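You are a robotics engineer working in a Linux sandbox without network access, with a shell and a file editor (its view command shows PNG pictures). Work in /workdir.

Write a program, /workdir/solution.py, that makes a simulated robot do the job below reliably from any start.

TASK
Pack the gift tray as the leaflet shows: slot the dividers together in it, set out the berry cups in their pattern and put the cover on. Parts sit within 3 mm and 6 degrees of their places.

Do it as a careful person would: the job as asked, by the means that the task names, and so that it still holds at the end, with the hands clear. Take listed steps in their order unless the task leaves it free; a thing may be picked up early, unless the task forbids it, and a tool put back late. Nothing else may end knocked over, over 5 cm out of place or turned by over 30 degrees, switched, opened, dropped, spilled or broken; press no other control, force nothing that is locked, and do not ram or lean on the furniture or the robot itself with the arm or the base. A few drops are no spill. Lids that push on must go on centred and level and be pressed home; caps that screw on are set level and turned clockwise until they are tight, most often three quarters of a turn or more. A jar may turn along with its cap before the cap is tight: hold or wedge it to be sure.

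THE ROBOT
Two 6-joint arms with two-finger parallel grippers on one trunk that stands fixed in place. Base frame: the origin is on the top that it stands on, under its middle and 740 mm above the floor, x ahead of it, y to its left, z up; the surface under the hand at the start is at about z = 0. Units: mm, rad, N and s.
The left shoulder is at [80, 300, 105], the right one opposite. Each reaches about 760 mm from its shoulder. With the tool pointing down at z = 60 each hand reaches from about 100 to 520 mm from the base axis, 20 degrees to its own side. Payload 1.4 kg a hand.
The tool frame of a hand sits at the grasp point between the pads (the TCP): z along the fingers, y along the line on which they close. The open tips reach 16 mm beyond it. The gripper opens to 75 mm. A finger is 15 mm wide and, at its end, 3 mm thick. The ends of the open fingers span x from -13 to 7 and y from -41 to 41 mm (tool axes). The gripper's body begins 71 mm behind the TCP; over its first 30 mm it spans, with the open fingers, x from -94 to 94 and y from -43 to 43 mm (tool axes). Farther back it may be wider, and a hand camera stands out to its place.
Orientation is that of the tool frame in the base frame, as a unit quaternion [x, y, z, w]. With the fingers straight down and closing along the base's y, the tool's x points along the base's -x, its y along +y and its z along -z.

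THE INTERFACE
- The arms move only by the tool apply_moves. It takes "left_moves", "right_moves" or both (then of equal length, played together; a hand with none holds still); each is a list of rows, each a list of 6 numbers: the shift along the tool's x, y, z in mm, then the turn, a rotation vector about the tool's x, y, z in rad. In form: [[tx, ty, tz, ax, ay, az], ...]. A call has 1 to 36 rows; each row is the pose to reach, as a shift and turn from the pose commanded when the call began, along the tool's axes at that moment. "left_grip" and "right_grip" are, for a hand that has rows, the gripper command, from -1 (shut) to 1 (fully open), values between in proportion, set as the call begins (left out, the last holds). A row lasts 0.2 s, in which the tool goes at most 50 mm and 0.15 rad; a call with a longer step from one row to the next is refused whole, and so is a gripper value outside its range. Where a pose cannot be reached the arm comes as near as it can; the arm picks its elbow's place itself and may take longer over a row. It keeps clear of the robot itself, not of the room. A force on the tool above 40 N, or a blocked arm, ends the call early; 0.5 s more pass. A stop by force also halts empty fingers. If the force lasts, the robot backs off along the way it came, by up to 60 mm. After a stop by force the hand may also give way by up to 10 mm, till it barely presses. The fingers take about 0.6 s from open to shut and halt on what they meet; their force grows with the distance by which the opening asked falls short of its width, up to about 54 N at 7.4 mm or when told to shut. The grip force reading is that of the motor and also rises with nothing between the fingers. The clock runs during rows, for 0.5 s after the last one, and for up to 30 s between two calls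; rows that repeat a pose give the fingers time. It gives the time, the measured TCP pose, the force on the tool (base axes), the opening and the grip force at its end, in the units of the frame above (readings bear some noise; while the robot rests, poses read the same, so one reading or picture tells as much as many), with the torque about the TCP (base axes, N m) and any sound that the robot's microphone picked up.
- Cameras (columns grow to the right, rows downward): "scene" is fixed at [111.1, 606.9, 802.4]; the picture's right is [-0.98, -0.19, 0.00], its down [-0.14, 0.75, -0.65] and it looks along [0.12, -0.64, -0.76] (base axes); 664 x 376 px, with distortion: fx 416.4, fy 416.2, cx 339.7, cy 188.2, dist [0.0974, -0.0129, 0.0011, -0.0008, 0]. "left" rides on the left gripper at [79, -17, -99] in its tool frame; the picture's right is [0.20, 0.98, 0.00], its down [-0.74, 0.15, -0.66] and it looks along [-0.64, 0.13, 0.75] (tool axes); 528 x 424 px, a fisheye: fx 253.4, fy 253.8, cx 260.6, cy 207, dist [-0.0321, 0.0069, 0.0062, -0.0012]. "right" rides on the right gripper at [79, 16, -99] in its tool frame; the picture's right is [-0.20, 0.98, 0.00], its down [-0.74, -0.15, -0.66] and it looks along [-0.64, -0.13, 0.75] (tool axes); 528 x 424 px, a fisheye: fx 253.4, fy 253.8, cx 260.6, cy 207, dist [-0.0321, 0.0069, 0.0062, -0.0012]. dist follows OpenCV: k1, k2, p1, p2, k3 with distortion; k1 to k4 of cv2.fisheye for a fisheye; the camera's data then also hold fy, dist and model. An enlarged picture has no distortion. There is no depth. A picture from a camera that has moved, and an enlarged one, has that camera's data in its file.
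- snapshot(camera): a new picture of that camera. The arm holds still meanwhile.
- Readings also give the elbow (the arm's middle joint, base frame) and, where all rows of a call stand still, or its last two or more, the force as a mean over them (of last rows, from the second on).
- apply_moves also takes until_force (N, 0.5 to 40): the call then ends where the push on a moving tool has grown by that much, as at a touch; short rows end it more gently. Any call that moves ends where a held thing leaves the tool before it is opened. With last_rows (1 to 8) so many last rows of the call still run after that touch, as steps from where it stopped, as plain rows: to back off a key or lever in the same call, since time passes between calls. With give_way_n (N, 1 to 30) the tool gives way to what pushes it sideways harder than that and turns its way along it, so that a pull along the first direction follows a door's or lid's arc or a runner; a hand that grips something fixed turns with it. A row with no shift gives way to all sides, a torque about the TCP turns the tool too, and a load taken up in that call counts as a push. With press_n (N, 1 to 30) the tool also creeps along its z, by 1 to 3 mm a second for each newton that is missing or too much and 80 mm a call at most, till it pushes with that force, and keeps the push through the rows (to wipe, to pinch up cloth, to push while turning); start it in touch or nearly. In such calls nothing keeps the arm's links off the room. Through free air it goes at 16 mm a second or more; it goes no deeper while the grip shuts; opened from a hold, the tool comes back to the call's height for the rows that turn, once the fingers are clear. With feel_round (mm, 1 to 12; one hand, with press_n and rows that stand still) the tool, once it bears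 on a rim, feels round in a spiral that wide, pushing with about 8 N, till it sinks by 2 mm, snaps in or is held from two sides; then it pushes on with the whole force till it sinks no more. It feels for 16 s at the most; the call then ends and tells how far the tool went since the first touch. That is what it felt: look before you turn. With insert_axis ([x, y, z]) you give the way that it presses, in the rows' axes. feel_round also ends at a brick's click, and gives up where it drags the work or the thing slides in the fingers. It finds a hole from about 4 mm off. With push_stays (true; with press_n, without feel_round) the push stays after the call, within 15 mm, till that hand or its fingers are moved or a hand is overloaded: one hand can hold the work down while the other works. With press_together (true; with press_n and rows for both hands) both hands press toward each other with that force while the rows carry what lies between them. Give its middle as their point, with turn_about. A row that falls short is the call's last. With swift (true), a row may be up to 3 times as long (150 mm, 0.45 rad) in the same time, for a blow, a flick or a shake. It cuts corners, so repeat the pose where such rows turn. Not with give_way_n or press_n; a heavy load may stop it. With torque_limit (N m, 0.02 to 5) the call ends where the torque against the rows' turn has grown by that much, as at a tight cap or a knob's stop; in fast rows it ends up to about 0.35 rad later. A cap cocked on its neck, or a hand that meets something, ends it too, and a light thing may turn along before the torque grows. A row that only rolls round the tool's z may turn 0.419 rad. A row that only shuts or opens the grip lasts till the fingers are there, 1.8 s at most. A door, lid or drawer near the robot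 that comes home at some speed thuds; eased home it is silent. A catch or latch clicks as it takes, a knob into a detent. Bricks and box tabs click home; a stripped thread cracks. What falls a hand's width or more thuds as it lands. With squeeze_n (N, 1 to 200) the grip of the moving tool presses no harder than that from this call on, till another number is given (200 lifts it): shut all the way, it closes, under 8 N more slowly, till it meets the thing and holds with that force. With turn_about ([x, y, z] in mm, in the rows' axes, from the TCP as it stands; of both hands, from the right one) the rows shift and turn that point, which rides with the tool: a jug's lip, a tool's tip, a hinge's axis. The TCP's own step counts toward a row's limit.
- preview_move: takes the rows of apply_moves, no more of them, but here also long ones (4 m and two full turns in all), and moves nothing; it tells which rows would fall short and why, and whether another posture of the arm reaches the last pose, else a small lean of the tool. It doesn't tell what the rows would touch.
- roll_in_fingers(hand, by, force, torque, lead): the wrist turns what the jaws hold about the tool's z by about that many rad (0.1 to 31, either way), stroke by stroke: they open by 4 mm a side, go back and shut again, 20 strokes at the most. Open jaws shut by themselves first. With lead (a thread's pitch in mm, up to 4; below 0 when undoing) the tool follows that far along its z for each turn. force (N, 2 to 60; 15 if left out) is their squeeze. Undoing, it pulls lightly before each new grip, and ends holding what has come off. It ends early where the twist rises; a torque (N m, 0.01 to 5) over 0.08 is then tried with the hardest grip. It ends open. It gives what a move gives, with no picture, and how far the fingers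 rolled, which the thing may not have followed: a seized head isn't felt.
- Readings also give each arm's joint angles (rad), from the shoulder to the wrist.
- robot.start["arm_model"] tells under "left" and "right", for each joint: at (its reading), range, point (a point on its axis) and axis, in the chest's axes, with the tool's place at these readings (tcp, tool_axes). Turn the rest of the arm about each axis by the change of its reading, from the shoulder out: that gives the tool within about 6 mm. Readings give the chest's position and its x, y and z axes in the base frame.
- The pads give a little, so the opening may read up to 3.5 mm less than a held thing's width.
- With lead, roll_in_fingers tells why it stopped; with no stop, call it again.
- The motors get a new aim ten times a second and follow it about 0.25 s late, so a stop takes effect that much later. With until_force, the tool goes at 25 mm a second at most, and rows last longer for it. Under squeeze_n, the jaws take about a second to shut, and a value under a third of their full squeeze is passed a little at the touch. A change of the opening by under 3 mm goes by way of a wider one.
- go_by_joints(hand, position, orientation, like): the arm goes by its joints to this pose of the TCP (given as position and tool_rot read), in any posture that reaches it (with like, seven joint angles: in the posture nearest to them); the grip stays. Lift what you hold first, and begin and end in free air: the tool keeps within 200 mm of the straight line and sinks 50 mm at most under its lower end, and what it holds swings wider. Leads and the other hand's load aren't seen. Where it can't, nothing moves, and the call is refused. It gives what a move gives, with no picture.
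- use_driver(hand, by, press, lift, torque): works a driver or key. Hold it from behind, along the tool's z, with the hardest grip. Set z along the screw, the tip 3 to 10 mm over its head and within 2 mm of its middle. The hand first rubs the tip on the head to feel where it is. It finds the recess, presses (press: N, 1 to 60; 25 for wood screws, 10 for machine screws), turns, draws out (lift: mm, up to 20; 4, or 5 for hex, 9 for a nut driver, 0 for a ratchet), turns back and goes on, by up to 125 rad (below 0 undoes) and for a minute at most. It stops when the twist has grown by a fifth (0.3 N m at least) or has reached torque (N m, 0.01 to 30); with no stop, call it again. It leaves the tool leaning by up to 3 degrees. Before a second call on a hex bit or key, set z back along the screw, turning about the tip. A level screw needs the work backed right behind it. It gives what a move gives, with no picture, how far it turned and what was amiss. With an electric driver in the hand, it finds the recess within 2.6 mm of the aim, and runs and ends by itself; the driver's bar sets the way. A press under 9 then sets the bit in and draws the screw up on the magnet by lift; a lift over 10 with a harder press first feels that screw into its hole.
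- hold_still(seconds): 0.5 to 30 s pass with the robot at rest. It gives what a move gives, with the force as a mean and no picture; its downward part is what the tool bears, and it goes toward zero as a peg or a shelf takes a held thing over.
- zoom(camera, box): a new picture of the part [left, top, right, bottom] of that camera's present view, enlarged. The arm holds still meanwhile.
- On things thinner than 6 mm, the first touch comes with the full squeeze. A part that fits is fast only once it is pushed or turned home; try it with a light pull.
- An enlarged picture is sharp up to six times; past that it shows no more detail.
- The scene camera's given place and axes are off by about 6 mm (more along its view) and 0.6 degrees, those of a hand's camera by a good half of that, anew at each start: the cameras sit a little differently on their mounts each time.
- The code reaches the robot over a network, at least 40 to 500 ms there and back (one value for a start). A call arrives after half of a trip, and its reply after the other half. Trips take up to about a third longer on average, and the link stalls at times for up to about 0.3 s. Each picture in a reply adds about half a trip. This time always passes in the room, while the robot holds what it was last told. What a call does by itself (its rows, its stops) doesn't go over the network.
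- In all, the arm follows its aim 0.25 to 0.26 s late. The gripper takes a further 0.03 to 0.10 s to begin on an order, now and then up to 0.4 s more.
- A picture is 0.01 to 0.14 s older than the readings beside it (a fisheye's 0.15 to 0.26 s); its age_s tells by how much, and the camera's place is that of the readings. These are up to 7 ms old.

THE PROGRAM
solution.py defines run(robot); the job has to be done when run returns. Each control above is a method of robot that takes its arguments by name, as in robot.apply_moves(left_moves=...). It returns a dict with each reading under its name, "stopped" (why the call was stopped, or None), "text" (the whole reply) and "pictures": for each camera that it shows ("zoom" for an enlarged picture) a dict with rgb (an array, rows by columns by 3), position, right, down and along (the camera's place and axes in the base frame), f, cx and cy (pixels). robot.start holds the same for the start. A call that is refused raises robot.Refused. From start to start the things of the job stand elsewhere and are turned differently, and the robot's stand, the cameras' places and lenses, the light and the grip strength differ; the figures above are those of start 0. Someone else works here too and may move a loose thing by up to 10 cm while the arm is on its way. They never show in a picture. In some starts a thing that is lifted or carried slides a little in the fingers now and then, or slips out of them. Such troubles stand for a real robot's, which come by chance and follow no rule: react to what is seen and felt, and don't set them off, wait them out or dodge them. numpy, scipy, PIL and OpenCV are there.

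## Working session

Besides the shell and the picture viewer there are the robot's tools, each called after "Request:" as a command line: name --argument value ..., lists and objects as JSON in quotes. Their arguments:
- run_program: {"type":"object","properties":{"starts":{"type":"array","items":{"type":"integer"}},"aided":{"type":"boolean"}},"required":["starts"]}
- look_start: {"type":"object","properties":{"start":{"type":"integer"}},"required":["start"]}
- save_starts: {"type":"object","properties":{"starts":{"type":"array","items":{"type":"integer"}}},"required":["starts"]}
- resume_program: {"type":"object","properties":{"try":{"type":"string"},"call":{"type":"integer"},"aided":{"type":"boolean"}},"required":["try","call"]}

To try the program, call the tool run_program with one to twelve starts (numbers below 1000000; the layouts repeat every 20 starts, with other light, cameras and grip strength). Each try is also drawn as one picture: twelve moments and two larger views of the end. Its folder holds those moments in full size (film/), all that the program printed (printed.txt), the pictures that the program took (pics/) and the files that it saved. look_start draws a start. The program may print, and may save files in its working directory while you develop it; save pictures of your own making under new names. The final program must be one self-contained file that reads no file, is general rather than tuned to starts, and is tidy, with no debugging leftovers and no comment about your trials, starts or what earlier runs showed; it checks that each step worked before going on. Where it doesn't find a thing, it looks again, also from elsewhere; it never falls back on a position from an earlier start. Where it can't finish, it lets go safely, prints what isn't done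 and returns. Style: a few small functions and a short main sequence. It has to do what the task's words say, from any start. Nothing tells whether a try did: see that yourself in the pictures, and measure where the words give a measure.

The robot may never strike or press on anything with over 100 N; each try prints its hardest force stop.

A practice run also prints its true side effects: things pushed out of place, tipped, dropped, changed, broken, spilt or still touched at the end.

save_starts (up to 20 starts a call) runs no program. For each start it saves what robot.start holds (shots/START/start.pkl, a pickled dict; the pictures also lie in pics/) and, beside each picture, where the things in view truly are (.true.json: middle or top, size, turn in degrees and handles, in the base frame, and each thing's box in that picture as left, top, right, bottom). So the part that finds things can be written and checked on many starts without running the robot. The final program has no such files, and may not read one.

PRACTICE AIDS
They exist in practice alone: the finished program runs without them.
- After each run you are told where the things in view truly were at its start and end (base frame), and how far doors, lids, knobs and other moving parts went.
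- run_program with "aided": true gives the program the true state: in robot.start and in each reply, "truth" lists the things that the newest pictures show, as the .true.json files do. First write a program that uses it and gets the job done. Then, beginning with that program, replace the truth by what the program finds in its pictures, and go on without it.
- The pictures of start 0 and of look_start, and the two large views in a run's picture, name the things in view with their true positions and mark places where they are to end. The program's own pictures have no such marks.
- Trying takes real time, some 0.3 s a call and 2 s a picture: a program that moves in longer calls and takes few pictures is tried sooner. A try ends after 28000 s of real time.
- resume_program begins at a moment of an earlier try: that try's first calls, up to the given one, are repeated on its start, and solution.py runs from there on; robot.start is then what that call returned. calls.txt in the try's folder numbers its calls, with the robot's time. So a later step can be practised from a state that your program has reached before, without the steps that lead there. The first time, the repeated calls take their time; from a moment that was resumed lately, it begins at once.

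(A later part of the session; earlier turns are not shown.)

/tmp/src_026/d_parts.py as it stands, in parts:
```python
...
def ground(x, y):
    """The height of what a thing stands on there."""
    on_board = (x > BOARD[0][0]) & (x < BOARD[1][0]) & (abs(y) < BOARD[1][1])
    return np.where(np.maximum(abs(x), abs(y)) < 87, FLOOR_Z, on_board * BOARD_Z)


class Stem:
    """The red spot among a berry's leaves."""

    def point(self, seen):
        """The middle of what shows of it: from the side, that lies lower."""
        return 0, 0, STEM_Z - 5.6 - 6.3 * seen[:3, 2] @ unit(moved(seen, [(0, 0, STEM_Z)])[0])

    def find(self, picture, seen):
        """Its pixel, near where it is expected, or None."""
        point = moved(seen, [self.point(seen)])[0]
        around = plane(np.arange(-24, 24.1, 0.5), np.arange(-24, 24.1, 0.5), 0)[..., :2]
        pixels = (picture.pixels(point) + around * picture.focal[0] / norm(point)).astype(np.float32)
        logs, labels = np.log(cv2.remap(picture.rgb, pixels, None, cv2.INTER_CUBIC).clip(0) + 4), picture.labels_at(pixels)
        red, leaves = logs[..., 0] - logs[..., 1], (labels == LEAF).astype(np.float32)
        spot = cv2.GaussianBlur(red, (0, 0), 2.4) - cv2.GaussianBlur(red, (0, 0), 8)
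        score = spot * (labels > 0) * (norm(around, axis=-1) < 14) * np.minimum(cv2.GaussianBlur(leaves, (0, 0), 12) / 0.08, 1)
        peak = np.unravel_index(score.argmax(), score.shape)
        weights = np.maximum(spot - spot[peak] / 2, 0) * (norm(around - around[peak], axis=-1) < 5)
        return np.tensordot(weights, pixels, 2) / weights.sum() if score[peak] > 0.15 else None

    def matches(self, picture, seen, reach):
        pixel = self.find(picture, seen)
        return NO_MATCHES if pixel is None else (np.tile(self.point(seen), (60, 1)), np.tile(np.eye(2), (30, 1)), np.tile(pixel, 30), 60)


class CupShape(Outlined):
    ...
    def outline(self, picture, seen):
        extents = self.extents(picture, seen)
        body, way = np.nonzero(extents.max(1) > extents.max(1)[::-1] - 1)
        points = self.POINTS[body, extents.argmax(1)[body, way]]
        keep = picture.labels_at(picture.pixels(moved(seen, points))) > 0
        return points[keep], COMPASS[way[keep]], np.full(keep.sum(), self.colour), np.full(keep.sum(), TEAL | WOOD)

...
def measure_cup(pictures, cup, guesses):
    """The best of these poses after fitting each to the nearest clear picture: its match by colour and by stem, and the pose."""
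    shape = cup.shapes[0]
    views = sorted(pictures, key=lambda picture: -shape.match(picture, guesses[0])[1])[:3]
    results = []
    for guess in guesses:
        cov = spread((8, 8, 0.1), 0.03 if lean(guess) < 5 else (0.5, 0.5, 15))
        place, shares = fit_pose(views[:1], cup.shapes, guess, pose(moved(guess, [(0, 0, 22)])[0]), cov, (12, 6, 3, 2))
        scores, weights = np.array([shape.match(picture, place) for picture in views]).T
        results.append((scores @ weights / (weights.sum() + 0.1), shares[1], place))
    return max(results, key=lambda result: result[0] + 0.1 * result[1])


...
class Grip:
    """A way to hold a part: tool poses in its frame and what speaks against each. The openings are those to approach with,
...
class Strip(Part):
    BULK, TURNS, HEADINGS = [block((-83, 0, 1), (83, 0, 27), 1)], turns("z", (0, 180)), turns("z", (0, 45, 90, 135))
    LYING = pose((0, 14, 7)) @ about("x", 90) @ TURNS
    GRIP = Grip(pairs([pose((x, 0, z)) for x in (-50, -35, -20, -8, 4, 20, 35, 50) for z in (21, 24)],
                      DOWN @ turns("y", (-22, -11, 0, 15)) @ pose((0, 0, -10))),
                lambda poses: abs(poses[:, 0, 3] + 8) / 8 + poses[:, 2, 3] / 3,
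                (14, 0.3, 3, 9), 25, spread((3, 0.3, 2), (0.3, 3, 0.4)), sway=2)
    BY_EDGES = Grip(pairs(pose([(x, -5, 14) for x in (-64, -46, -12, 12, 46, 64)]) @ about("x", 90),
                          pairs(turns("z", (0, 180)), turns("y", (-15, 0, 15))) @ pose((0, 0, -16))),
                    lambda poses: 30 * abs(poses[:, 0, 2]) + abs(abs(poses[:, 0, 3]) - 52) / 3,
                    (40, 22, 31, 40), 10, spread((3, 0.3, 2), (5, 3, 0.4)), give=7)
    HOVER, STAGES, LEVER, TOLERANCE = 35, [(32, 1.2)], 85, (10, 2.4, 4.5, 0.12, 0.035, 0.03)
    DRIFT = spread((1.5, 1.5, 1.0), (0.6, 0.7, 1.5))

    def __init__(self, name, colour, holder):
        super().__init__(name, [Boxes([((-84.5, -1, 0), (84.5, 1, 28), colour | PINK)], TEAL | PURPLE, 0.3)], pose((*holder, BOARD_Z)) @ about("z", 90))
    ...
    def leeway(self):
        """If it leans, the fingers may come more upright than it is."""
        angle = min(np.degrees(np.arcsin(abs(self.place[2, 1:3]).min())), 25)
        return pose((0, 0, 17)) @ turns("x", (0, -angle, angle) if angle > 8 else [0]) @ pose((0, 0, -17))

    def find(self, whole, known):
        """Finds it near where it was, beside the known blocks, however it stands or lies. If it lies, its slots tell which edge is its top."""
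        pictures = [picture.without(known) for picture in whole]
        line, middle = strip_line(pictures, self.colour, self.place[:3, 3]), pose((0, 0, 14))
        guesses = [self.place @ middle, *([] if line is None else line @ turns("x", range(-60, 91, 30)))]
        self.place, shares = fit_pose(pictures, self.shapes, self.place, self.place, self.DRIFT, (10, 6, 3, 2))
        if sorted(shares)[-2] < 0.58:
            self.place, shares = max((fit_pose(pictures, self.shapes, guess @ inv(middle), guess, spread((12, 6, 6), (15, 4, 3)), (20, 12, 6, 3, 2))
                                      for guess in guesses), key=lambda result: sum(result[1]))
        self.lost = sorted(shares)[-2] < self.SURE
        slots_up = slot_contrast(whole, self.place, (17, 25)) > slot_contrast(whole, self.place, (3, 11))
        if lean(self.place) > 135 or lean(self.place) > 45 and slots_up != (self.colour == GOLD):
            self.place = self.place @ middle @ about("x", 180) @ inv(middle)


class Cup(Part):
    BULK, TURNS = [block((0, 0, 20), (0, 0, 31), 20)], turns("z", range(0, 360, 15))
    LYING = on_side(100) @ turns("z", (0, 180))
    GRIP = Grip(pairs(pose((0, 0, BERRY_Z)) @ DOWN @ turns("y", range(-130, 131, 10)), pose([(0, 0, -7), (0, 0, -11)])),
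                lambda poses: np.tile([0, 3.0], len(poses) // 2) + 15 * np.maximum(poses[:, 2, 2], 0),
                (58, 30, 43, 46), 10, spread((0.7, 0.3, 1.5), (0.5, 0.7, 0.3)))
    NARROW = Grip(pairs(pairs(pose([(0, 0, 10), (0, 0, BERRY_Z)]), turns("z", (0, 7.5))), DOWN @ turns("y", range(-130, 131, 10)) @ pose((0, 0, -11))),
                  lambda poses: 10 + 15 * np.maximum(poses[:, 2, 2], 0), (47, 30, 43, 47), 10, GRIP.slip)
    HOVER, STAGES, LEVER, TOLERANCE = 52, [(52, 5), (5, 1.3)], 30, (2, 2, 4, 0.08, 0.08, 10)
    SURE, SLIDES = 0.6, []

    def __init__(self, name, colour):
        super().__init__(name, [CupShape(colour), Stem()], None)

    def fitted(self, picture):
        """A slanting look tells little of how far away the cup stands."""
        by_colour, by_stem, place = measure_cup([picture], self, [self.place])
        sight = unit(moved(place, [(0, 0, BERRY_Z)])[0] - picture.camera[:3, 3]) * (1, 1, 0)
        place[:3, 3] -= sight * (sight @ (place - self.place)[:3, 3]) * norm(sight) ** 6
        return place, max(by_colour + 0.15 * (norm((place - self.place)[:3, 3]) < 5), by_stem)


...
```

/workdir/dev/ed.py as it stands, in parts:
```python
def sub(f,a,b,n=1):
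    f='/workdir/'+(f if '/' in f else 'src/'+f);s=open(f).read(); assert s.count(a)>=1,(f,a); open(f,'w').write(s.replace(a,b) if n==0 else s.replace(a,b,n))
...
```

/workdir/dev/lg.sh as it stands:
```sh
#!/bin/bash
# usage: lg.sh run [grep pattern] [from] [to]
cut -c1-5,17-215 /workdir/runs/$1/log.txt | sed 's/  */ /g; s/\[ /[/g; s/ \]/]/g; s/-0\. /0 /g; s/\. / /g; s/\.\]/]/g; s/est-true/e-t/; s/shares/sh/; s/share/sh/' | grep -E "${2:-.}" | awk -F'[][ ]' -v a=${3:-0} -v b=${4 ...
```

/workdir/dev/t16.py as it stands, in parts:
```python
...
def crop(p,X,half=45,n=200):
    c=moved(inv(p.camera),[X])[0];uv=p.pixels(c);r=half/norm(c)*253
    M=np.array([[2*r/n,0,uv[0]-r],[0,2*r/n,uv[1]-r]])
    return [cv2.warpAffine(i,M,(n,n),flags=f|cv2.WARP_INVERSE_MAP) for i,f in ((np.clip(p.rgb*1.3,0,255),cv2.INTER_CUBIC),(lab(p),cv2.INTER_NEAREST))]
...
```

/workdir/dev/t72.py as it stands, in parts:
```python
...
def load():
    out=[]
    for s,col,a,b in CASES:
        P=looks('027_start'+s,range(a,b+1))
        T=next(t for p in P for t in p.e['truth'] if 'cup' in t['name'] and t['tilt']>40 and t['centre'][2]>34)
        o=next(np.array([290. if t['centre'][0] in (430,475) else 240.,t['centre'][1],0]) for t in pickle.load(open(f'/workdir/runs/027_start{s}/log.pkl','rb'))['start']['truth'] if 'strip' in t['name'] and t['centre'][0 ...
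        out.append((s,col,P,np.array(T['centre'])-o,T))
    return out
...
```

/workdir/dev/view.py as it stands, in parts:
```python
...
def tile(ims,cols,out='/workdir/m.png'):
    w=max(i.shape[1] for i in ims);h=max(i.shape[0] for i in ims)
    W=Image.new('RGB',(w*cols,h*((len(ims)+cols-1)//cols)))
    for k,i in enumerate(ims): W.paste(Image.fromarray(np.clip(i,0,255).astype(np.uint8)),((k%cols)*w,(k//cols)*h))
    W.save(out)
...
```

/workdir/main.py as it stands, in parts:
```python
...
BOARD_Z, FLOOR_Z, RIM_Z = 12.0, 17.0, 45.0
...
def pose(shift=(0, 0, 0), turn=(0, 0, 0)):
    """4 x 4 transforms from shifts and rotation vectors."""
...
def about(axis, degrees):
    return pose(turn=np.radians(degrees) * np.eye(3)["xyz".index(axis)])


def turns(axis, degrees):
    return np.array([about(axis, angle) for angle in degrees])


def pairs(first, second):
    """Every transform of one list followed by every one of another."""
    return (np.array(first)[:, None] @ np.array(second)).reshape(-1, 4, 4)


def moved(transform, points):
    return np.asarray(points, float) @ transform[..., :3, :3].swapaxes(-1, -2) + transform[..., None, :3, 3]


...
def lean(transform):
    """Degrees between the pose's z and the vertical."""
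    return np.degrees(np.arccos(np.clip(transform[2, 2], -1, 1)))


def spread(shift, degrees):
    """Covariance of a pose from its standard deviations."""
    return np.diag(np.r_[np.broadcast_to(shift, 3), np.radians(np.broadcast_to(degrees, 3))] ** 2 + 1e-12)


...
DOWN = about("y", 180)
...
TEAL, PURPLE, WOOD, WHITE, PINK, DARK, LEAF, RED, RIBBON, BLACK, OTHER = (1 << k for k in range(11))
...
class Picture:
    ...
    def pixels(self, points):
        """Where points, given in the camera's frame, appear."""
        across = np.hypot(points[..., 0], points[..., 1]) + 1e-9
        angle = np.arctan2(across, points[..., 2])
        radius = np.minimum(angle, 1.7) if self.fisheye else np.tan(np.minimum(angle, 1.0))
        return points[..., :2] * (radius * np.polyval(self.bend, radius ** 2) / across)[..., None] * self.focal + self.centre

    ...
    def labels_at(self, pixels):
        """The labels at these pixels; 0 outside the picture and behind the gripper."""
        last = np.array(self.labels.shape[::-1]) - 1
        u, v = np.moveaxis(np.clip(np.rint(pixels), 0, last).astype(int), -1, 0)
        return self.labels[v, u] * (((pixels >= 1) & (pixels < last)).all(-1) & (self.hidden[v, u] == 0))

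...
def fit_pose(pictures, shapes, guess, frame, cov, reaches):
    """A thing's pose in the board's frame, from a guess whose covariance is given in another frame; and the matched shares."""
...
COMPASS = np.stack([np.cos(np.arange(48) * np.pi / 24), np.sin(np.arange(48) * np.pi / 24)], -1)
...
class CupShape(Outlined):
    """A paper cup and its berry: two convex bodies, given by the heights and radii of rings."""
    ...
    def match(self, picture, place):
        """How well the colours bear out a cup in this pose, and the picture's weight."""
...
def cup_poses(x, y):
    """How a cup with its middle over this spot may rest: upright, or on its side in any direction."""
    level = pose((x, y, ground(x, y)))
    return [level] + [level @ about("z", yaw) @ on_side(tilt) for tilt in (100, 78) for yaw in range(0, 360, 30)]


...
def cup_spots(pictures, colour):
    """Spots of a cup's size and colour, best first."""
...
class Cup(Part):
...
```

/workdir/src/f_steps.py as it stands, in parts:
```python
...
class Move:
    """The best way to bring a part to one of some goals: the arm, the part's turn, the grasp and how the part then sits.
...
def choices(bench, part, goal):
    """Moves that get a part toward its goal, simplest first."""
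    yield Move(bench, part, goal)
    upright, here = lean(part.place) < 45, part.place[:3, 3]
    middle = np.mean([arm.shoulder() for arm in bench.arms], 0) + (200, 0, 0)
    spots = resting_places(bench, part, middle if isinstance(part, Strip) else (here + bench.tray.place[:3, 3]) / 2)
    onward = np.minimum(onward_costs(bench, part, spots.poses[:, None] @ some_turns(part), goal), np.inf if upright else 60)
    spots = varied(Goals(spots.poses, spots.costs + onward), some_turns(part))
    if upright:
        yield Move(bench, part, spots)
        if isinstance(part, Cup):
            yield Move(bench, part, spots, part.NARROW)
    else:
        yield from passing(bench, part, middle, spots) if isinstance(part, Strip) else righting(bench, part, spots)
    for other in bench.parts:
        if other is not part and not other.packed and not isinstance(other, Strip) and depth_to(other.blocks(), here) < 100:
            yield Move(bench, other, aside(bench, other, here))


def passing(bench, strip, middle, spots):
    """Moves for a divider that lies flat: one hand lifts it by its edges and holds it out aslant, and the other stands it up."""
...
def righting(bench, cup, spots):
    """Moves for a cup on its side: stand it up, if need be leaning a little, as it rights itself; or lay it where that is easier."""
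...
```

View /workdir/m.png

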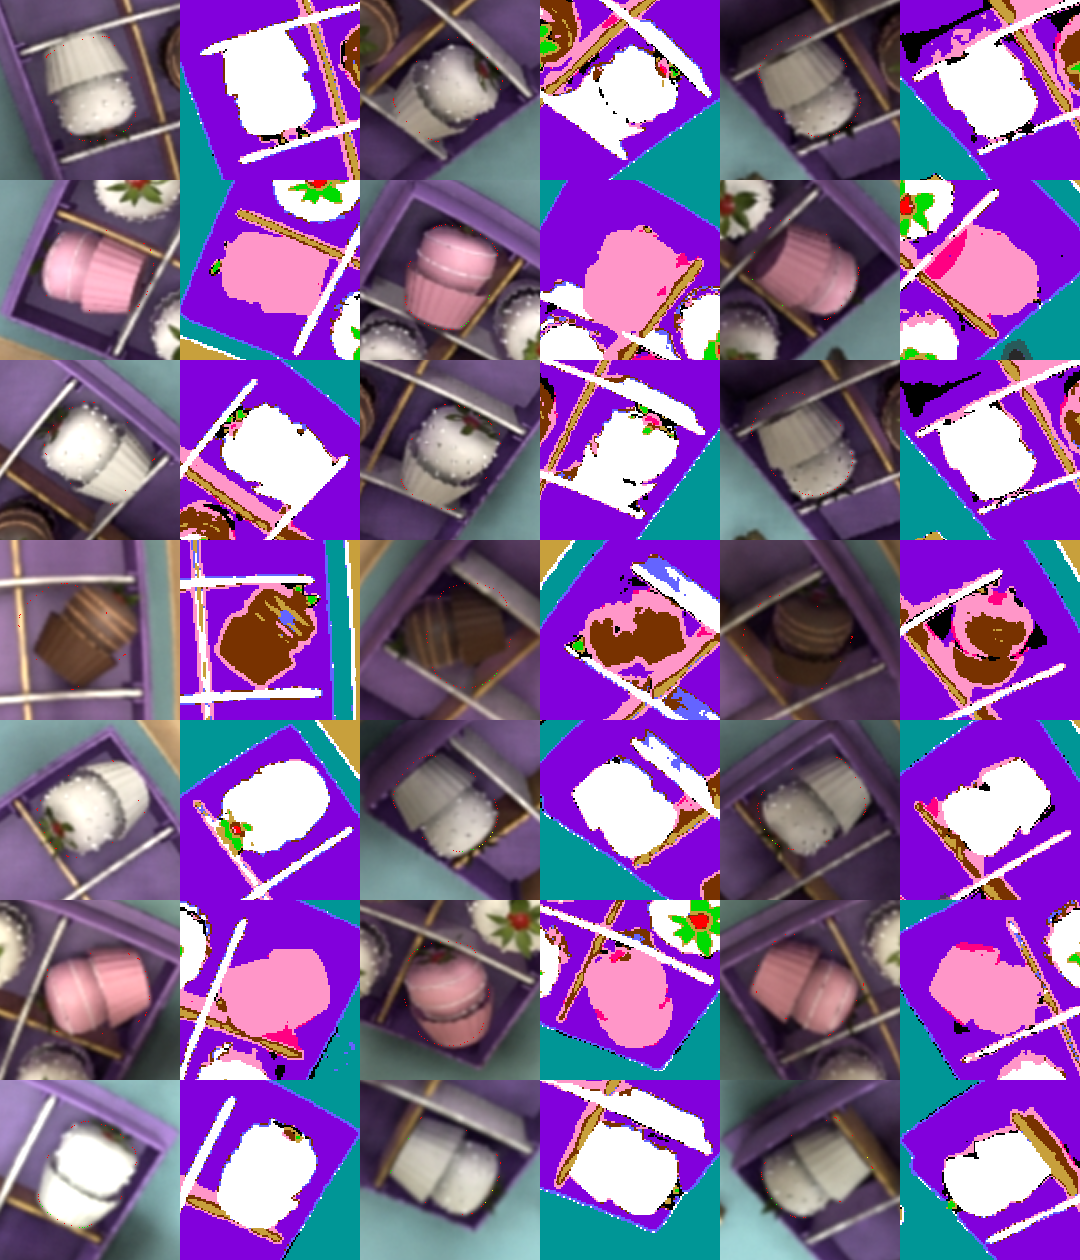

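```bash
cd /workdir/dev; cat > t73.py <<'E'
from t72 import *
def outline(self, picture, seen):
        extents = self.extents(picture, seen)
        body, way = np.nonzero(extents.max(1) > extents.max(1)[::-1] - 1)
        points = self.POINTS[body, extents.argmax(1)[body, way]]
        keep = picture.labels_at(picture.pixels(moved(seen, points))) > 0
        fallen = lean(picture.camera @ seen) > 30
        return points[keep], COMPASS[way[keep]], np.full(keep.sum(), self.colour | PINK*fallen*FR), np.full(keep.sum(), TEAL | WOOD | PURPLE*fallen)
CupShape.outline=outline
def mc(pictures, cup, guesses, nv, cv):
    shape = cup.shapes[0]
    views = sorted(pictures, key=lambda picture: -shape.match(picture, guesses[0])[1])[:3]
    results = []
    for guess in guesses:
        cov = spread((8, 8, 0.1), 0.03) if lean(guess) < 5 else cv
        place, shares = fit_pose(views[:nv], cup.shapes, guess, pose(moved(guess, [(0, 0, 22)])[0]), cov, (12, 6, 3, 2))
        scores, weights = np.array([shape.match(picture, place) for picture in views]).T
        results.append((scores @ weights / (weights.sum() + 0.1), np.mean(shares[1::2]), np.mean(shares[::2]), place))
    return results
D=load();ims=[]
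for s,col,P,c,T in D:
    cup=Cup('c',col);print(s,c,T['tilt'],len(P))
    for k in range(0,min(len(P)-2,9),3):
        pics=P[k:k+3];spots=cup_spots(pics,col)
        spot=min(spots,key=lambda q:norm(q[:2]-c[:2]));line=''
        for FR,nv,cv in ((1,1,spread((8,8,.1),(.5,.5,15))),(1,3,spread((8,8,.1),(.5,.5,15))),(1,3,spread((8,8,2),(6,6,15)))):
            R=mc(pics,cup,cup_poses(*spot[:2]),nv,cv);sc,st,so,place=max(R,key=lambda r:r[0]+.1*r[1]+.3*r[2])
            line+=' | %.2f %.2f %.2f %s l%.0f d%.0f'%(sc,st,so,(moved(place,[(0,0,25)])[0]-c).round().astype(int),lean(place),np.degrees(np.arctan2(place[1,2],place[0,2])))
        print(line)
        if k==0:
            for p in pics: ims+=crop(p,c,45,240,[(cup.shapes[0],place)])
tile(ims,6)
E
python t73.py
```

```text
1001 [57.  1. 38.] 78 5
 | 0.69 0.00 0.57 [ 1 -3 -2] l100 d88 | 0.69 0.00 0.55 [ 0 -8 -2] l100 d-90 | 0.69 0.00 0.54 [-1 -8 -1] l96 d-93
1001 [-51.  59.  36.] 98 27
 | 0.74 0.00 0.50 [ 3 -7  0] l100 d-72 | 0.75 0.00 0.60 [ 1 -1  0] l100 d103 | 0.76 0.00 0.56 [ 1 -1  1] l101 d102
 | 0.74 0.00 0.60 [ 2 -7  2] l78 d-79 | 0.73 0.00 0.50 [ 1 -1  0] l100 d106 | 0.74 0.00 0.50 [ 3 -9 -1] l101 d-75
 | 0.76 0.00 0.48 [ 2 -7  0] l100 d-70 | 0.72 0.00 0.62 [ 2 -7  2] l78 d-75 | 0.76 0.00 0.50 [ 3 -8  0] l94 d-74
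1005 [59.  1. 38.] 78 27
 | 0.69 1.00 0.39 [ 0 -1 -2] l100 d85 | 0.70 0.50 0.33 [ 0 -1 -1] l100 d85 | 0.71 0.50 0.29 [0 0 0] l99 d86
 | 0.68 1.00 0.24 [1 0 0] l78 d93 | 0.67 0.00 0.55 [ 0 -8 -2] l100 d-93 | 0.70 0.33 0.37 [ 0 -1 -1] l89 d88
 | 0.65 1.00 0.18 [ 4  0 -2] l100 d94 | 0.67 0.00 0.51 [ 0 -8 -2] l100 d-95 | 0.69 0.33 0.37 [ 1  0 -1] l86 d89
1006 [-62.  -4.  38.] 78 48
 | 0.52 0.00 0.24 [ 2  5 -2] l100 d-131 | 0.54 0.00 0.28 [1 0 0] l78 d-128 | 0.54 0.00 0.25 [ 1  1 -1] l75 d-125
 | 0.57 0.00 0.30 [12  3 -2] l100 d-8 | 0.66 0.00 0.25 [ 1  1 -2] l100 d-135 | 0.64 0.00 0.32 [ 2  1 -1] l98 d-141
 | 0.55 0.00 0.37 [ 6 -2  0] l78 d-148 | 0.55 0.00 0.12 [ 6 -2  0] l78 d-148 | 0.56 0.00 0.16 [11 -3  1] l100 d-23
1009 [-55. -58.  42.] 65 28
 | 0.77 1.00 0.74 [ 0 -1 -4] l78 d-1 | 0.77 0.33 0.47 [ 0 -1 -4] l78 d-1 | 0.79 0.33 0.57 [ 0 -1 -2] l71 d-1
 | 0.74 1.00 0.42 [ 2  0 -4] l78 d1 | 0.74 0.33 0.39 [ 2  0 -4] l78 d1 | 0.75 0.33 0.37 [ 2  0 -4] l83 d2
 | 0.68 0.00 0.35 [ 5  3 -4] l78 d4 | 0.63 0.17 0.26 [ 0 -1 -4] l78 d0 | 0.69 0.33 0.38 [-1  0 -1] l67 d-0
1013 [ 52. -54.  38.] 78 27
 | 0.70 0.00 0.64 [ 2 -6 -2] l100 d-46 | 0.71 0.00 0.59 [ 2 -5 -2] l100 d-47 | 0.73 0.00 0.65 [ 2 -5  0] l100 d-47
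 | 0.68 0.00 0.56 [ 2 -5 -2] l100 d-41 | 0.68 0.00 0.59 [ 2 -6 -2] l100 d-48 | 0.69 0.00 0.52 [ 2 -5 -1] l103 d-50
 | 0.67 0.00 0.61 [-2 -1  0] l78 d132 | 0.67 0.00 0.56 [-1 -1  0] l78 d132 | 0.68 0.00 0.58 [ 3 -6 -3] l99 d-48
1019 [ 59. -59.  38.] 78 25
 | 0.69 0.00 0.65 [-2  0  0] l78 d-0 | 0.69 0.00 0.64 [-2  0  0] l78 d1 | 0.69 0.00 0.59 [-2  1 -1] l77 d0
 | 0.75 0.00 0.57 [-2  1  0] l78 d4 | 0.76 0.00 0.62 [-1  0  0] l78 d3 | 0.76 0.00 0.60 [-1  0 -1] l79 d2
 | 0.75 0.00 0.56 [-2  1  0] l78 d3 | 0.78 0.00 0.62 [-2  0  0] l78 d2 | 0.78 0.00 0.64 [-2  0  0] l81 d1
```

View /workdir/m.png

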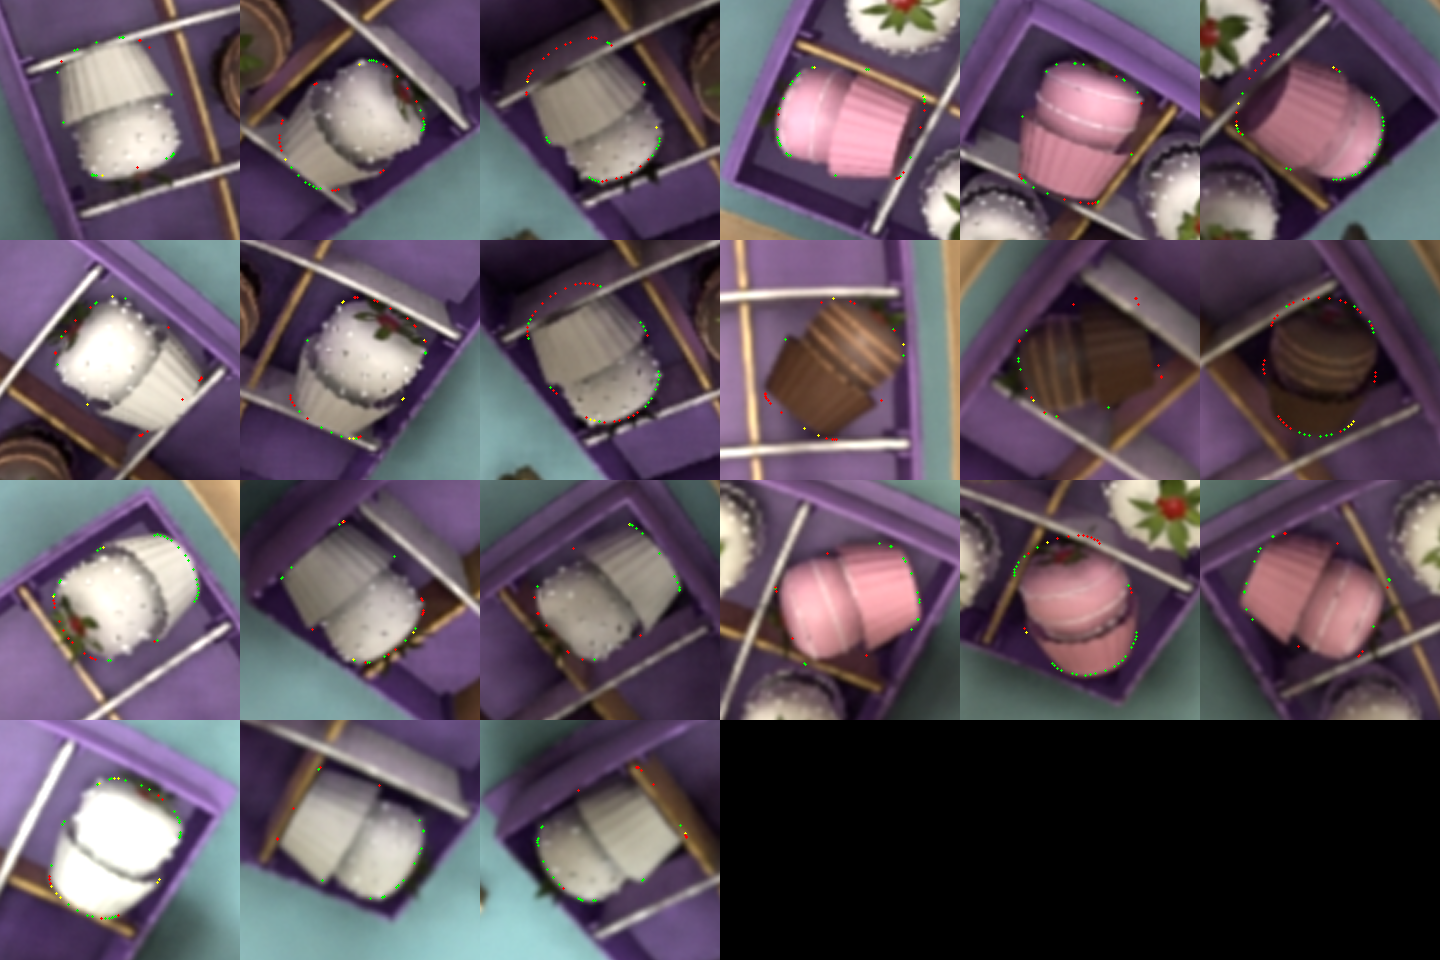

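```bash
cd /workdir; cat dev/x2.py; ls runs | grep -E '^02[12]'; for r in $(ls runs | grep -E '^022'); do echo == $r; dev/lg.sh $r 'FIND|PICK|DROP|HANDOVER|FAILED|DONE|END' | cut -c1-110 | uniq -f1 | head -12; done | head -130; cat dev/ed.py
```

```text
# experiment: let go of each divider in mid-air once
_put0 = put
def trial(robot):
    rng = np.random.RandomState(int(abs(robot.start['left_position'][0] * 100 + robot.start['right_position'][2] * 1e4)) % 99991)
    def put1(bench, arm, goals):
        part = arm.load
        if hasattr(part, 'dropped') or not isinstance(part, Strip): return _put0(bench, arm, goals)
        part.dropped = True
        goal = bench.tray.place @ goals.poses[goal_costs(bench, arm, part, goals, arm.hold, inv(part.in_hand)).argmin()]
        u, roll = rng.choice([0.1, 0.3, 0.5, 0.7, 0.9, 1.0]), rng.choice([0, -6, 6, -12, 12])
        d = gap(goal, part.place); at = pose(part.place[:3, 3] * (1, 1, 0) + u * d[:3] * (1, 1, 0) + (0, 0, rng.uniform(55, 85)), (0, 0, u * d[5])) @ pose(turn=vector6(part.place)[3:]) @ about('x', roll)
        say('DROP', part.name, u, roll, v6(at).round())
        bench.travel(arm, arm.solve((at @ inv(part.in_hand))[None], arm.joints)[0][0])
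        arm.grip(12)
        arm.hold = Strip.GRIP
        check_grip(arm)
    globals()['put'] = put1
    del LEAFLET_STEPS['berry cups'], LEAFLET_STEPS['cover']
    _run(robot)
021_start21
021_start22
021_start24
021_start25
021_start27
021_start31
021_start33
021_start34
022_start21
022_start22
022_start24
022_start25
022_start27
022_start31
022_start33
022_start34
== 022_start21
[28 PICK gold divider [-30 255 12 0 0 90] 2 goals cost 16 left tilt 0
[40 DROP gold divider 1.0 12 [28 -1 73 10 -9 -90]
[50 FIND gold divider ok lean 89 [28.7 -0.7 35.1 89.5 -4.9 13.2] e-t [-0.04 -0.67 0.27] tilt 89 yaw 5.0
[50 PICK gold divider [29 -1 35 89 -5 13] 20 goals cost 94 left OTHERGRIP tilt 12
[61 HANDOVER
[64 FAILED the gold divider is not in the hand
[70 FIND gold divider ok lean 90 [10.8 -192.8 13.2 89.7 -1.4 -1.2] e-t [-0.56 -0.77 0.31] tilt 90 yaw -2.0
[70 PICK gold divider [11 -193 13 90 -1 -1] 20 goals cost 100 left OTHERGRIP tilt 0
[81 HANDOVER
[84 PICK gold divider [0 -184 95 44 2 -4] 52 goals cost 65 right tilt 45
[111 PICK gold divider [14 -180 12 0 0 -0] 2 goals cost 16 left tilt 0
[142 DONE gold divider [28.5 0] 0.17
== 022_start22
[28 PICK gold divider [-30 255 12 0 0 90] 2 goals cost 16 left tilt 0
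[39 DROP gold divider 0.9 -12 [22 25 79 -11 7 -72]
[48 FIND gold divider ok lean 87 [25.4 23.2 33.5 66.9 75.3 91.4] e-t [-0.23 0.39 0.29] tilt 87 yaw 108.0
[48 PICK gold divider [25 23 33 67 75 91] 20 goals cost 98 right OTHERGRIP tilt 11
[64 HANDOVER
[67 PICK gold divider [-52 -82 65 12 63 149] 52 goals cost 68 left tilt 47
[93 PICK gold divider [15 -136 12 0 0 0] 2 goals cost 17 left tilt 0
[116 DONE gold divider [28.5 0] 0.12
[116 PICK gold divider [-75 255 12 0 0 90] 2 goals cost 16 left tilt 0
[128 DROP gold divider 0.9 6 [-33 26 67 3 -6 -108]
[138 FIND gold divider ok lean 89 [-38.1 30.5 45.5 -8 -122.3 124.5] e-t [0.04 -0.39 -0.28] tilt 90 yaw -7.0
[138 PICK gold divider [-38 30 45 -8 -122 125] 20 goals cost 95 left OTHERGRIP tilt 1
== 022_start24
[28 PICK gold divider [-30 255 12 0 0 90] 2 goals cost 16 left tilt 0
[39 DROP gold divider 0.7 12 [11 76 69 6 -15 -143]
[48 FIND gold divider ok lean 91 [6.4 78.4 33 12.1 123.8 -121.2] e-t [0.18 -0.64 0.74] tilt 90 yaw -1.0
[48 PICK cover [109 254 13 0 0 -0] 56 goals cost 171 left tilt 15
[81 PICK gold divider [6 79 33 12 124 -121] 2 goals cost inf left tilt 87
[81 FAILED no hand can reach the gold divider
[81 PICK gold divider [6 79 33 12 124 -121] 2 goals cost inf left tilt 87
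[81 FAILED no hand can reach the gold divider
[81 PICK gold divider [6 79 33 12 124 -121] 2 goals cost inf left tilt 87
[81 FAILED no hand can reach the gold divider
[81 PICK gold divider [6 79 33 12 124 -121] 2 goals cost inf left tilt 87
[81 FAILED no hand can reach the gold divider
== 022_start25
[28 PICK gold divider [-75 255 12 0 0 90] 2 goals cost 16 left tilt 0
[39 DROP gold divider 0.5 -12 [-23 127 82 0 19 -179]
[48 FIND gold divider ok lean 100 [-25.8 122.7 40.1 30.3 116.1 94.7] e-t [-0.66 -0.09 1.79] tilt 99 yaw -35.0
[48 PICK gold divider [-26 123 40 30 116 95] 20 goals cost 106 left OTHERGRIP tilt 12
[60 HANDOVER
[63 PICK gold divider [-63 -129 68 45 8 18] 46 goals cost 67 right tilt 45
[86 PICK gold divider [-31 -227 12 0 0 45] 2 goals cost 17 left tilt 0
[113 DONE gold divider [28.5 0] 0.20
[113 PICK cover [82 266 12 0 0 1] 56 goals cost 169 left tilt 15
[139 PICK gold divider [-30 255 12 0 0 90] 2 goals cost 16 left tilt 0
[150 DROP gold divider 0.1 6 [-29 230 68 5 4 72]
[159 FIND gold divider ok lean 90 [-27.8 230 22.7 72.8 59.5 51.7] e-t [-0.42 -0.2 0.79] tilt 90 yaw -108.0
== 022_start27
[28 PICK gold divider [-30 255 12 0 0 90] 2 goals cost 16 left tilt 0
[39 DROP gold divider 0.9 0 [22 25 78 1 0 -108]
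[49 FIND gold divider ok lean 78 [42 -28.4 33.9 26.7 89 100.5] e-t [-0.34 0.33 -0.3] tilt 79 yaw -47.0
[49 PICK gold divider [42 -28 34 27 89 101] 20 goals cost 97 left OTHERGRIP tilt 16
[60 HANDOVER
[63 PICK gold divider [-56 -178 67 45 8 19] 52 goals cost 64 right ROLLED tilt 20
[97 PICK gold divider [15 -135 12 0 0 -0] 2 goals cost 16 left tilt 0
[120 DONE gold divider [28.5 0] 0.25
[120 PICK gold divider [-75 255 12 0 0 90] 2 goals cost 16 left tilt 0
[130 DROP gold divider 0.9 -12 [-33 25 61 -10 8 -72]
[139 FIND gold divider ok lean 86 [-35.7 22.7 33.5 65.2 76.8 93.4] e-t [-0.55 0.45 0.39] tilt 86 yaw 110.0
[139 PICK gold divider [-36 23 33 65 77 93] 20 goals cost 104 left OTHERGRIP tilt 11
== 022_start31
[28 PICK gold divider [-75 255 12 0 0 90] 2 goals cost 16 left tilt 0
[41 DROP gold divider 0.5 0 [-23 128 80 0 0 -0]
[50 FIND gold divider ok lean 0 [-22.4 126.3 13 -0.4 -0.1 -0.5] e-t [-0.43 -0.58 1.02] tilt 0 yaw 180.0
[50 PICK gold divider [-22 126 13 0 0 -0] 2 goals cost 16 left tilt 0
[77 DONE gold divider [28.5 0] 0.27
[77 PICK gold divider [-30 255 12 0 0 90] 2 goals cost 19 left tilt 11
[87 DROP gold divider 0.3 12 [-30 179 74 12 4 36]
[96 FIND gold divider ok lean 91 [-48.4 209.6 23.8 -84.4 -45.8 53.4] e-t [0.15 -0.08 0.49] tilt 93 yaw -117.0
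[96 PICK gold divider [-48 210 24 -84 -46 53] 20 goals cost 96 left OTHERGRIP tilt 6
[107 HANDOVER
[111 PICK gold divider [-61 -176 67 45 8 19] 30 goals cost 68 right tilt 45
[135 PICK gold divider [-30 -270 12 0 0 90] 2 goals cost 17 left tilt 11
== 022_start33
[28 PICK gold divider [-30 255 12 0 0 90] 2 goals cost 16 left tilt 0
[39 DROP gold divider 0.7 6 [10 76 80 6 -3 -36]
[48 FIND gold divider ok lean 106 [9.7 69.4 40.8 -27.6 -121.9 86.5] e-t [-0.26 -0.44 -0.07] tilt 105 yaw 146.0
[48 PICK gold divider [10 69 41 -28 -122 86] 20 goals cost 98 left OTHERGRIP tilt 19
[59 HANDOVER
[62 PICK gold divider [-2 -153 69 45 0 -1] 50 goals cost 69 right tilt 45
[90 PICK gold divider [-75 -226 12 0 0 90] 2 goals cost 17 right tilt 11
[118 FIND gold divider ok lean 0 [29.4 0.3 17.9 0.1 0.1 89.9] e-t [0.41 -0.74 0.89] tilt 0 yaw -90.0
[118 DONE gold divider [28.5 0] 0.24
[118 PICK gold divider [-75 255 12 0 0 90] 2 goals cost 16 left tilt 0
[128 DROP gold divider 0.7 6 [-42 77 70 6 -2 -36]
[137 FIND gold divider ok lean 94 [-42.7 73.4 40.1 -17.9 -111.8 96.9] e-t [-0.16 -0.42 0.06] tilt 95 yaw 149.0
== 022_start34
[28 PICK gold divider [-30 255 12 0 0 90] 2 goals cost 16 left tilt 0
[39 DROP gold divider 0.7 6 [11 76 77 2 -7 -144]
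[48 FIND gold divider ok lean 90 [3.2 74.4 32.7 12.7 123.2 -122.8] e-t [-0.23 -0.56 0.63] tilt 90 yaw -2.0
[48 PICK gold divider [3 74 33 13 123 -123] 20 goals cost 100 left OTHERGRIP tilt 10
[61 HANDOVER
[64 PICK gold divider [-67 -175 97 45 0 0] 52 goals cost 63 right ROLLED tilt 23
[94 PICK gold divider [-74 -224 12 0 0 89] 2 goals cost 16 left tilt 0
[142 DONE gold divider [28.5 0] 0.18
[142 PICK gold divider [-75 255 12 0 0 90] 2 goals cost 16 left tilt 0
[153 DROP gold divider 0.7 12 [-42 76 82 5 -15 -143]
[162 FIND gold divider ok lean 89 [-52.9 94.7 46 89.3 4.2 4.1] e-t [0.36 -0.19 0.12] tilt 90 yaw 5.0
[162 PICK gold divider [-53 95 46 89 4 4] 20 goals cost 91 left OTHERGRIP tilt 1
def sub(f,a,b,n=1):
    f='/workdir/'+(f if '/' in f else 'src/'+f);s=open(f).read(); assert s.count(a)>=1,(f,a); open(f,'w').write(s.replace(a,b) if n==0 else s.replace(a,b,n))
def between(f,a,b,new):
    f='/workdir/'+(f if '/' in f else 'src/'+f);s=open(f).read(); i=s.index(a); j=s.index(b,i) if b else len(s); open(f,'w').write(s[:i]+new+s[j:])
```

```bash
cd /workdir; for r in $(ls runs | grep -E '^022'); do echo == $r $(dev/lg.sh $r 'DROP' | wc -l) drops $(cat runs/$r/printed.txt | head -2); dev/lg.sh $r 'FIND|FAILED|END' | cut -c1-110 | uniq -f1 | tail -4; done; cat dev/t25.py | head -50
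```

```text
== 022_start21 4 drops
[162 FIND gold divider ok lean 92 [-48.5 128.9 16 22.4 116 112.2] e-t [0.04 -0.24 -0.37] tilt 92 yaw -23.0
[262 FIND white divider ok lean 89 [16.1 24.2 46.1 -11 -121.3 122.9] e-t [-0.35 -0.57 0.29] tilt 90 yaw -10.0
[361 FIND white divider ok lean 105 [99.5 -15.6 41.2 91 53.7 22.7] e-t [0.38 0.08 0.61] tilt 106 yaw -130.0
[439 END cpu 94 {'in go_by_joints': 9, 'in apply_moves': 793, 'in snapshot': 123}
== 022_start22 4 drops
[138 FIND gold divider ok lean 89 [-38.1 30.5 45.5 -8 -122.3 124.5] e-t [0.04 -0.39 -0.28] tilt 90 yaw -7.0
[240 FIND white divider ok lean 92 [73.9 12.9 46.9 42.4 102.6 99.7] e-t [-0.23 0.82 0.5] tilt 90 yaw -45.0
[327 FIND white divider ok lean 103 [97.2 -10.3 43.2 59.6 114 99.4] e-t [0.25 0.9 0.08] tilt 103 yaw -45.0
[402 END cpu 82 {'in go_by_joints': 7, 'in apply_moves': 711, 'in snapshot': 114}
== 022_start24 1 drops Not done: gold dividers, white dividers (the gold divider is not in its place).
[48 FIND gold divider ok lean 91 [6.4 78.4 33 12.1 123.8 -121.2] e-t [0.18 -0.64 0.74] tilt 90 yaw -1.0
[81 FAILED no hand can reach the gold divider
[81 FAILED the gold divider is not in its place
[82 END cpu 124 {'in go_by_joints': 2, 'in apply_moves': 137, 'in snapshot': 40}
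== 022_start25 2 drops Not done: gold dividers, white dividers (the tray was not found).
[298 FAILED the gold divider can't be set down as it is held
[307 FIND gold divider lost lean 4 [-28.2 1.2 53.3 2.5 -3.2 89.6] e-t [-168.34 0.34 41.23] tilt 0 yaw -90.0
[365 FAILED the tray was not found
[366 END cpu 59 {'in go_by_joints': 1, 'in apply_moves': 731, 'in snapshot': 149}
== 022_start27 4 drops
[174 FIND gold divider ok lean 90 [-53.7 -190.5 17.3 -89 -17 21.8] e-t [0.46 -0.8 -0.63] tilt 90 yaw 25.0
[253 FIND white divider ok lean 1 [1.9 29.1 19 0.9 -0.6 -0.1] e-t [1.71 -0.08 1.99] tilt 0 yaw 0.0
[274 FIND white divider ok lean 38 [55.2 -20.1 41.4 -35 -15.3 21.9] e-t [0.25 -0.06 0.43] tilt 37 yaw -155.0
[300 END cpu 63 {'in go_by_joints': 8, 'in apply_moves': 509, 'in snapshot': 105}
== 022_start31 4 drops
[96 FIND gold divider ok lean 91 [-48.4 209.6 23.8 -84.4 -45.8 53.4] e-t [0.15 -0.08 0.49] tilt 93 yaw -117.0
[182 FIND white divider ok lean 89 [40 19.4 46.2 -27 -111.4 113.3] e-t [-0.32 -0.12 0.43] tilt 90 yaw -27.0
[266 FIND white divider ok lean 1 [-1.2 -26.4 17.7 0.7 -0.3 0.3] e-t [-2.29 -0.62 0.71] tilt 0 yaw -180.0
[271 END cpu 45 {'in go_by_joints': 1, 'in apply_moves': 420, 'in snapshot': 90}
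== 022_start33 4 drops
[137 FIND gold divider ok lean 94 [-42.7 73.4 40.1 -17.9 -111.8 96.9] e-t [-0.16 -0.42 0.06] tilt 95 yaw 149.0
[250 FIND white divider ok lean 1 [1.8 28.7 18.4 0.8 -0.4 -0.2] e-t [0.74 0.52 1.4] tilt 0 yaw 0.0
[271 FIND white divider ok lean 0 [2.7 -28.6 18.6 0.3 -0.4 0.2] e-t [1.6 0.31 1.65] tilt 1 yaw -180.0
[276 END cpu 50 {'in go_by_joints': 1, 'in apply_moves': 448, 'in snapshot': 95}
== 022_start34 3 drops Not done: white dividers (the white divider is not in its place).
[256 FIND white divider ok lean 90 [8.7 55.4 46.4 89.7 7.1 7.5] e-t [0 -0.4 0.45] tilt 90 yaw -171.0
[364 FAILED the white divider does not go home
[1100] FAILED the white divider is not in its place
[1101] END cpu 89 {'in go_by_joints': 2, 'in apply_moves': 2853, 'in snapshot': 265}
# offline planner: whole job with teleporting pick/put
from view import *
import time, main
class R: pass
def bench(s,seed=0):
    d=pickle.load(open(f'/workdir/shots/{s}/start.pkl','rb'));r=R();r.start=d;o,T=truth(s)
    S=[Strip("gold divider", GOLD, at) for at in HOLDERS[:2]] + [Strip("white divider", WHITE, at) for at in HOLDERS[2:]]
    C=[Cup("dark cup", DARK)] + [Cup(name, colour) for name, colour in [("white cup", WHITE), ("pink cup", PINK)] * 4]
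    t=[t for t in T if 'cover' in t['name']][0];cov=Cover();cov.place=pose((*t['at'][:2],12))@about('z',t['yaw']);cov.lost=False
    TC=[t for t in T if 'cup' in t['name']];np.random.RandomState(seed).shuffle(TC)
    for c,t in zip(C,TC):
        c.lost=False;c.place=cup_poses(*t['at'][:2])[0]
        x,y=t['at'][:2];yaw=-90 if y<-385 else 0 if x>215 else 180
        if t['tilt']>30: c.place=cup_poses(*t['at'][:2])[0]@about('z',yaw)@pose((0,0,20))@about('y',t['tilt'])@pose((0,0,-22))
    b=Bench(r,pose(-o),S+[cov]+C[:len(TC)])
    for a in b.arms:
        aside = np.array([(yaw, -0.3, 1.9, 1.35, np.pi / 2, 0) for yaw in (-0.9, -0.6, -0.3, 0)]);a.joints=aside[np.minimum(b.clearance(a, aside, FURNITURE), 70).argmax()]
    return b
out=[]
def pick(b,m,w):
    arm,part,grasp=m.arm,m.part,m.grasp;part.place=part.place@m.turn;arm.hold=m.grip
    if np.isinf(m.cost): out.append('NOREACH');raise Failed('x')
    arm.load=part;part.in_hand=m.in_hand
    out.append(('' if m.grip is part.GRIP else '*')+'%s%s%.0f'%(part.name[0]+part.name.split()[-1][0],arm.side[0].upper(),(180-lean(part.place@grasp))*np.sign((part.place@grasp)[2,0]+1e-3)));arm.c=m.cost
def put(b,arm,goals):
    part=arm.load;costs = goal_costs(b, arm, part, goals, arm.hold, inv(part.in_hand))
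    goal=goals.poses[costs.argmin()];tl=180-lean(goal@inv(part.in_hand));arm.c-=goals.costs[costs.argmin()]
    part.place = b.tray.place @ goal
    if 5 < lean(goal) < 45: part.place = cup_poses(*part.place[:2, 3])[0]
    out[-1]+=('' if b.tray.covers(goal) else '>%.0f(%d,%d,lean %.0f)'%(tl,*goal[:2,3],lean(goal)))+('!%.0f'%arm.c if arm.c>25 else '');arm.load=part.in_hand=None
def shove(b,cup):
    s,e=best_shove(b,b.nearest_arm(cup.place[:3,3]),cup);d=unit((e-s)[:3,3]);cup.place=pose(45*d)@cup.place;out.append('SHOVE%.0f   '%np.degrees(np.arctan2(d[1],d[0])))
main.shove=shove;main.search=lambda b:[setattr(p,'lost',False) for p in b.parts]
main.pick=pick;main.put=put
if __name__=='__main__':
  for s in map(int,sys.argv[1:]) if sys.argv[1:] else range(20):
    b=bench(s);out.clear();t0=time.time()
    for jobs in LEAFLET_STEPS.values():
        for name,goal in jobs:
            if all(p.packed for p in b.parts if p.name==name): continue
            try: fit_in(b,name,goal)
            except Failed as e: out.append('FAIL '+str(e))
    print('%2d'%s,len(out),*out,'%.0fs'%(time.time()-t0),flush=True)
```

```bash
cd /workdir; cp -r src /tmp/src_027; cd dev; cat > e1.py <<'E'
from ed import *
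sub('d_parts.py','''class Stem:''','''def lodged(place):
    """Whether a cup in this pose lies on its side in the tray."""
    return lean(place) > 30 and ground(*place[:2, 3]) == FLOOR_Z


class Stem:''')
sub('d_parts.py','''        return points[keep], COMPASS[way[keep]], np.full(keep.sum(), self.colour), np.full(keep.sum(), TEAL | WOOD)''',
'''        behind = TEAL | WOOD | PURPLE * lodged(picture.camera @ seen)
        return points[keep], COMPASS[way[keep]], np.full(keep.sum(), self.colour), np.full(keep.sum(), behind)''')
sub('d_parts.py','fit_pose(views[:1], cup.shapes','fit_pose(views[:3 if lodged(guess) else 1], cup.shapes')
sub('d_parts.py','''        """A slanting look tells little of how far away the cup stands."""
''','''        """A slanting look tells little of how far away the cup stands, and one look alone little of a cup that lies in a cell."""
        if lodged(self.place):
            return self.place, 1
''')
sub('d_parts.py','''    HOVER, STAGES, LEVER, TOLERANCE = 52,''','''    IN_CELL = Grip(pairs(pairs(pose([(0, 0, 10), (0, 0, 22), (0, 0, 34)]), turns("x", (-15, 0, 15))), DOWN @ turns("y", range(70, 111, 10)) @ pose((0, 0, -11))),
                   lambda poses: 20 * abs(poses[:, 1, 2]), (44, 30, 43, 47), 10, spread((3, 0.3, 3), (5, 10, 5)))
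    HOVER, STAGES, LEVER, TOLERANCE = 52,''')
sub('d_parts.py','''    BY_EDGES = Grip(''','''    BY_FOOT = Grip(FLIP @ GRIP.poses, lambda poses: 30 + abs(poses[:, 0, 3]) / 8, (14, 0.3, 3, 14), 25, GRIP.slip)
    BY_EDGES = Grip(''')
sub('d_parts.py','''    LYING = pose((0, 14, 7)) @ about("x", 90) @ TURNS
''','''    LYING, FLIP = pose((0, 14, 7)) @ about("x", 90) @ TURNS, pose((0, 0, 28)) @ about("x", 180)
''')
sub('d_parts.py','''        return pose((0, 0, 17)) @ turns("x", (0, -angle, angle) if angle > 8 else [0]) @ pose((0, 0, -17))''',
'''        tips = pose((0, 0, 14 + 3 * np.sign(self.place[2, 2])))
        return tips @ turns("x", (0, -angle, angle) if angle > 8 else [0]) @ inv(tips)''')
sub('d_parts.py','''            self.place = self.place @ middle @ about("x", 180) @ inv(middle)''','''            self.place = self.place @ self.FLIP''')
sub('f_steps.py','''    if upright:
        yield Move(bench, part, spots)
        if isinstance(part, Cup):
            yield Move(bench, part, spots, part.NARROW)
    else:
        yield from passing(bench, part, middle, spots) if isinstance(part, Strip) else righting(bench, part, spots)
''','''    yield Move(bench, part, spots)
    if isinstance(part, Cup):
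        yield from [Move(bench, part, spots, part.NARROW)] if upright else righting(bench, part, spots)
    elif not upright:
        yield from passing(bench, part, middle, spots)
''')
open('/dev/null','w')
E
grep -n "def choices" -A22 ../src/f_steps.py | head -30
```

```text
177:def choices(bench, part, goal):
178-    """Moves that get a part toward its goal, simplest first."""
179-    yield Move(bench, part, goal)
180-    upright, here = lean(part.place) < 45, part.place[:3, 3]
181-    middle = np.mean([arm.shoulder() for arm in bench.arms], 0) + (200, 0, 0)
182-    spots = resting_places(bench, part, middle if isinstance(part, Strip) else (here + bench.tray.place[:3, 3]) / 2)
183-    onward = np.minimum(onward_costs(bench, part, spots.poses[:, None] @ some_turns(part), goal), np.inf if upright else 60)
184-    spots = varied(Goals(spots.poses, spots.costs + onward), some_turns(part))
185-    if upright:
186-        yield Move(bench, part, spots)
187-        if isinstance(part, Cup):
188-            yield Move(bench, part, spots, part.NARROW)
189-    else:
190-        yield from passing(bench, part, middle, spots) if isinstance(part, Strip) else righting(bench, part, spots)
191-    for other in bench.parts:
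192-        if other is not part and not other.packed and not isinstance(other, Strip) and depth_to(other.blocks(), here) < 100:
193-            yield Move(bench, other, aside(bench, other, here))
194-
195-
196-def passing(bench, strip, middle, spots):
197-    """Moves for a divider that lies flat: one hand lifts it by its edges and holds it out aslant, and the other stands it up."""
198-    between = pose(middle * (1, 1, 0) + list(itertools.product((-30, 30), (-70, 0, 70), (70, 100))))
199-    for arm, yaw in zip(bench.arms, (0, 180)):
```

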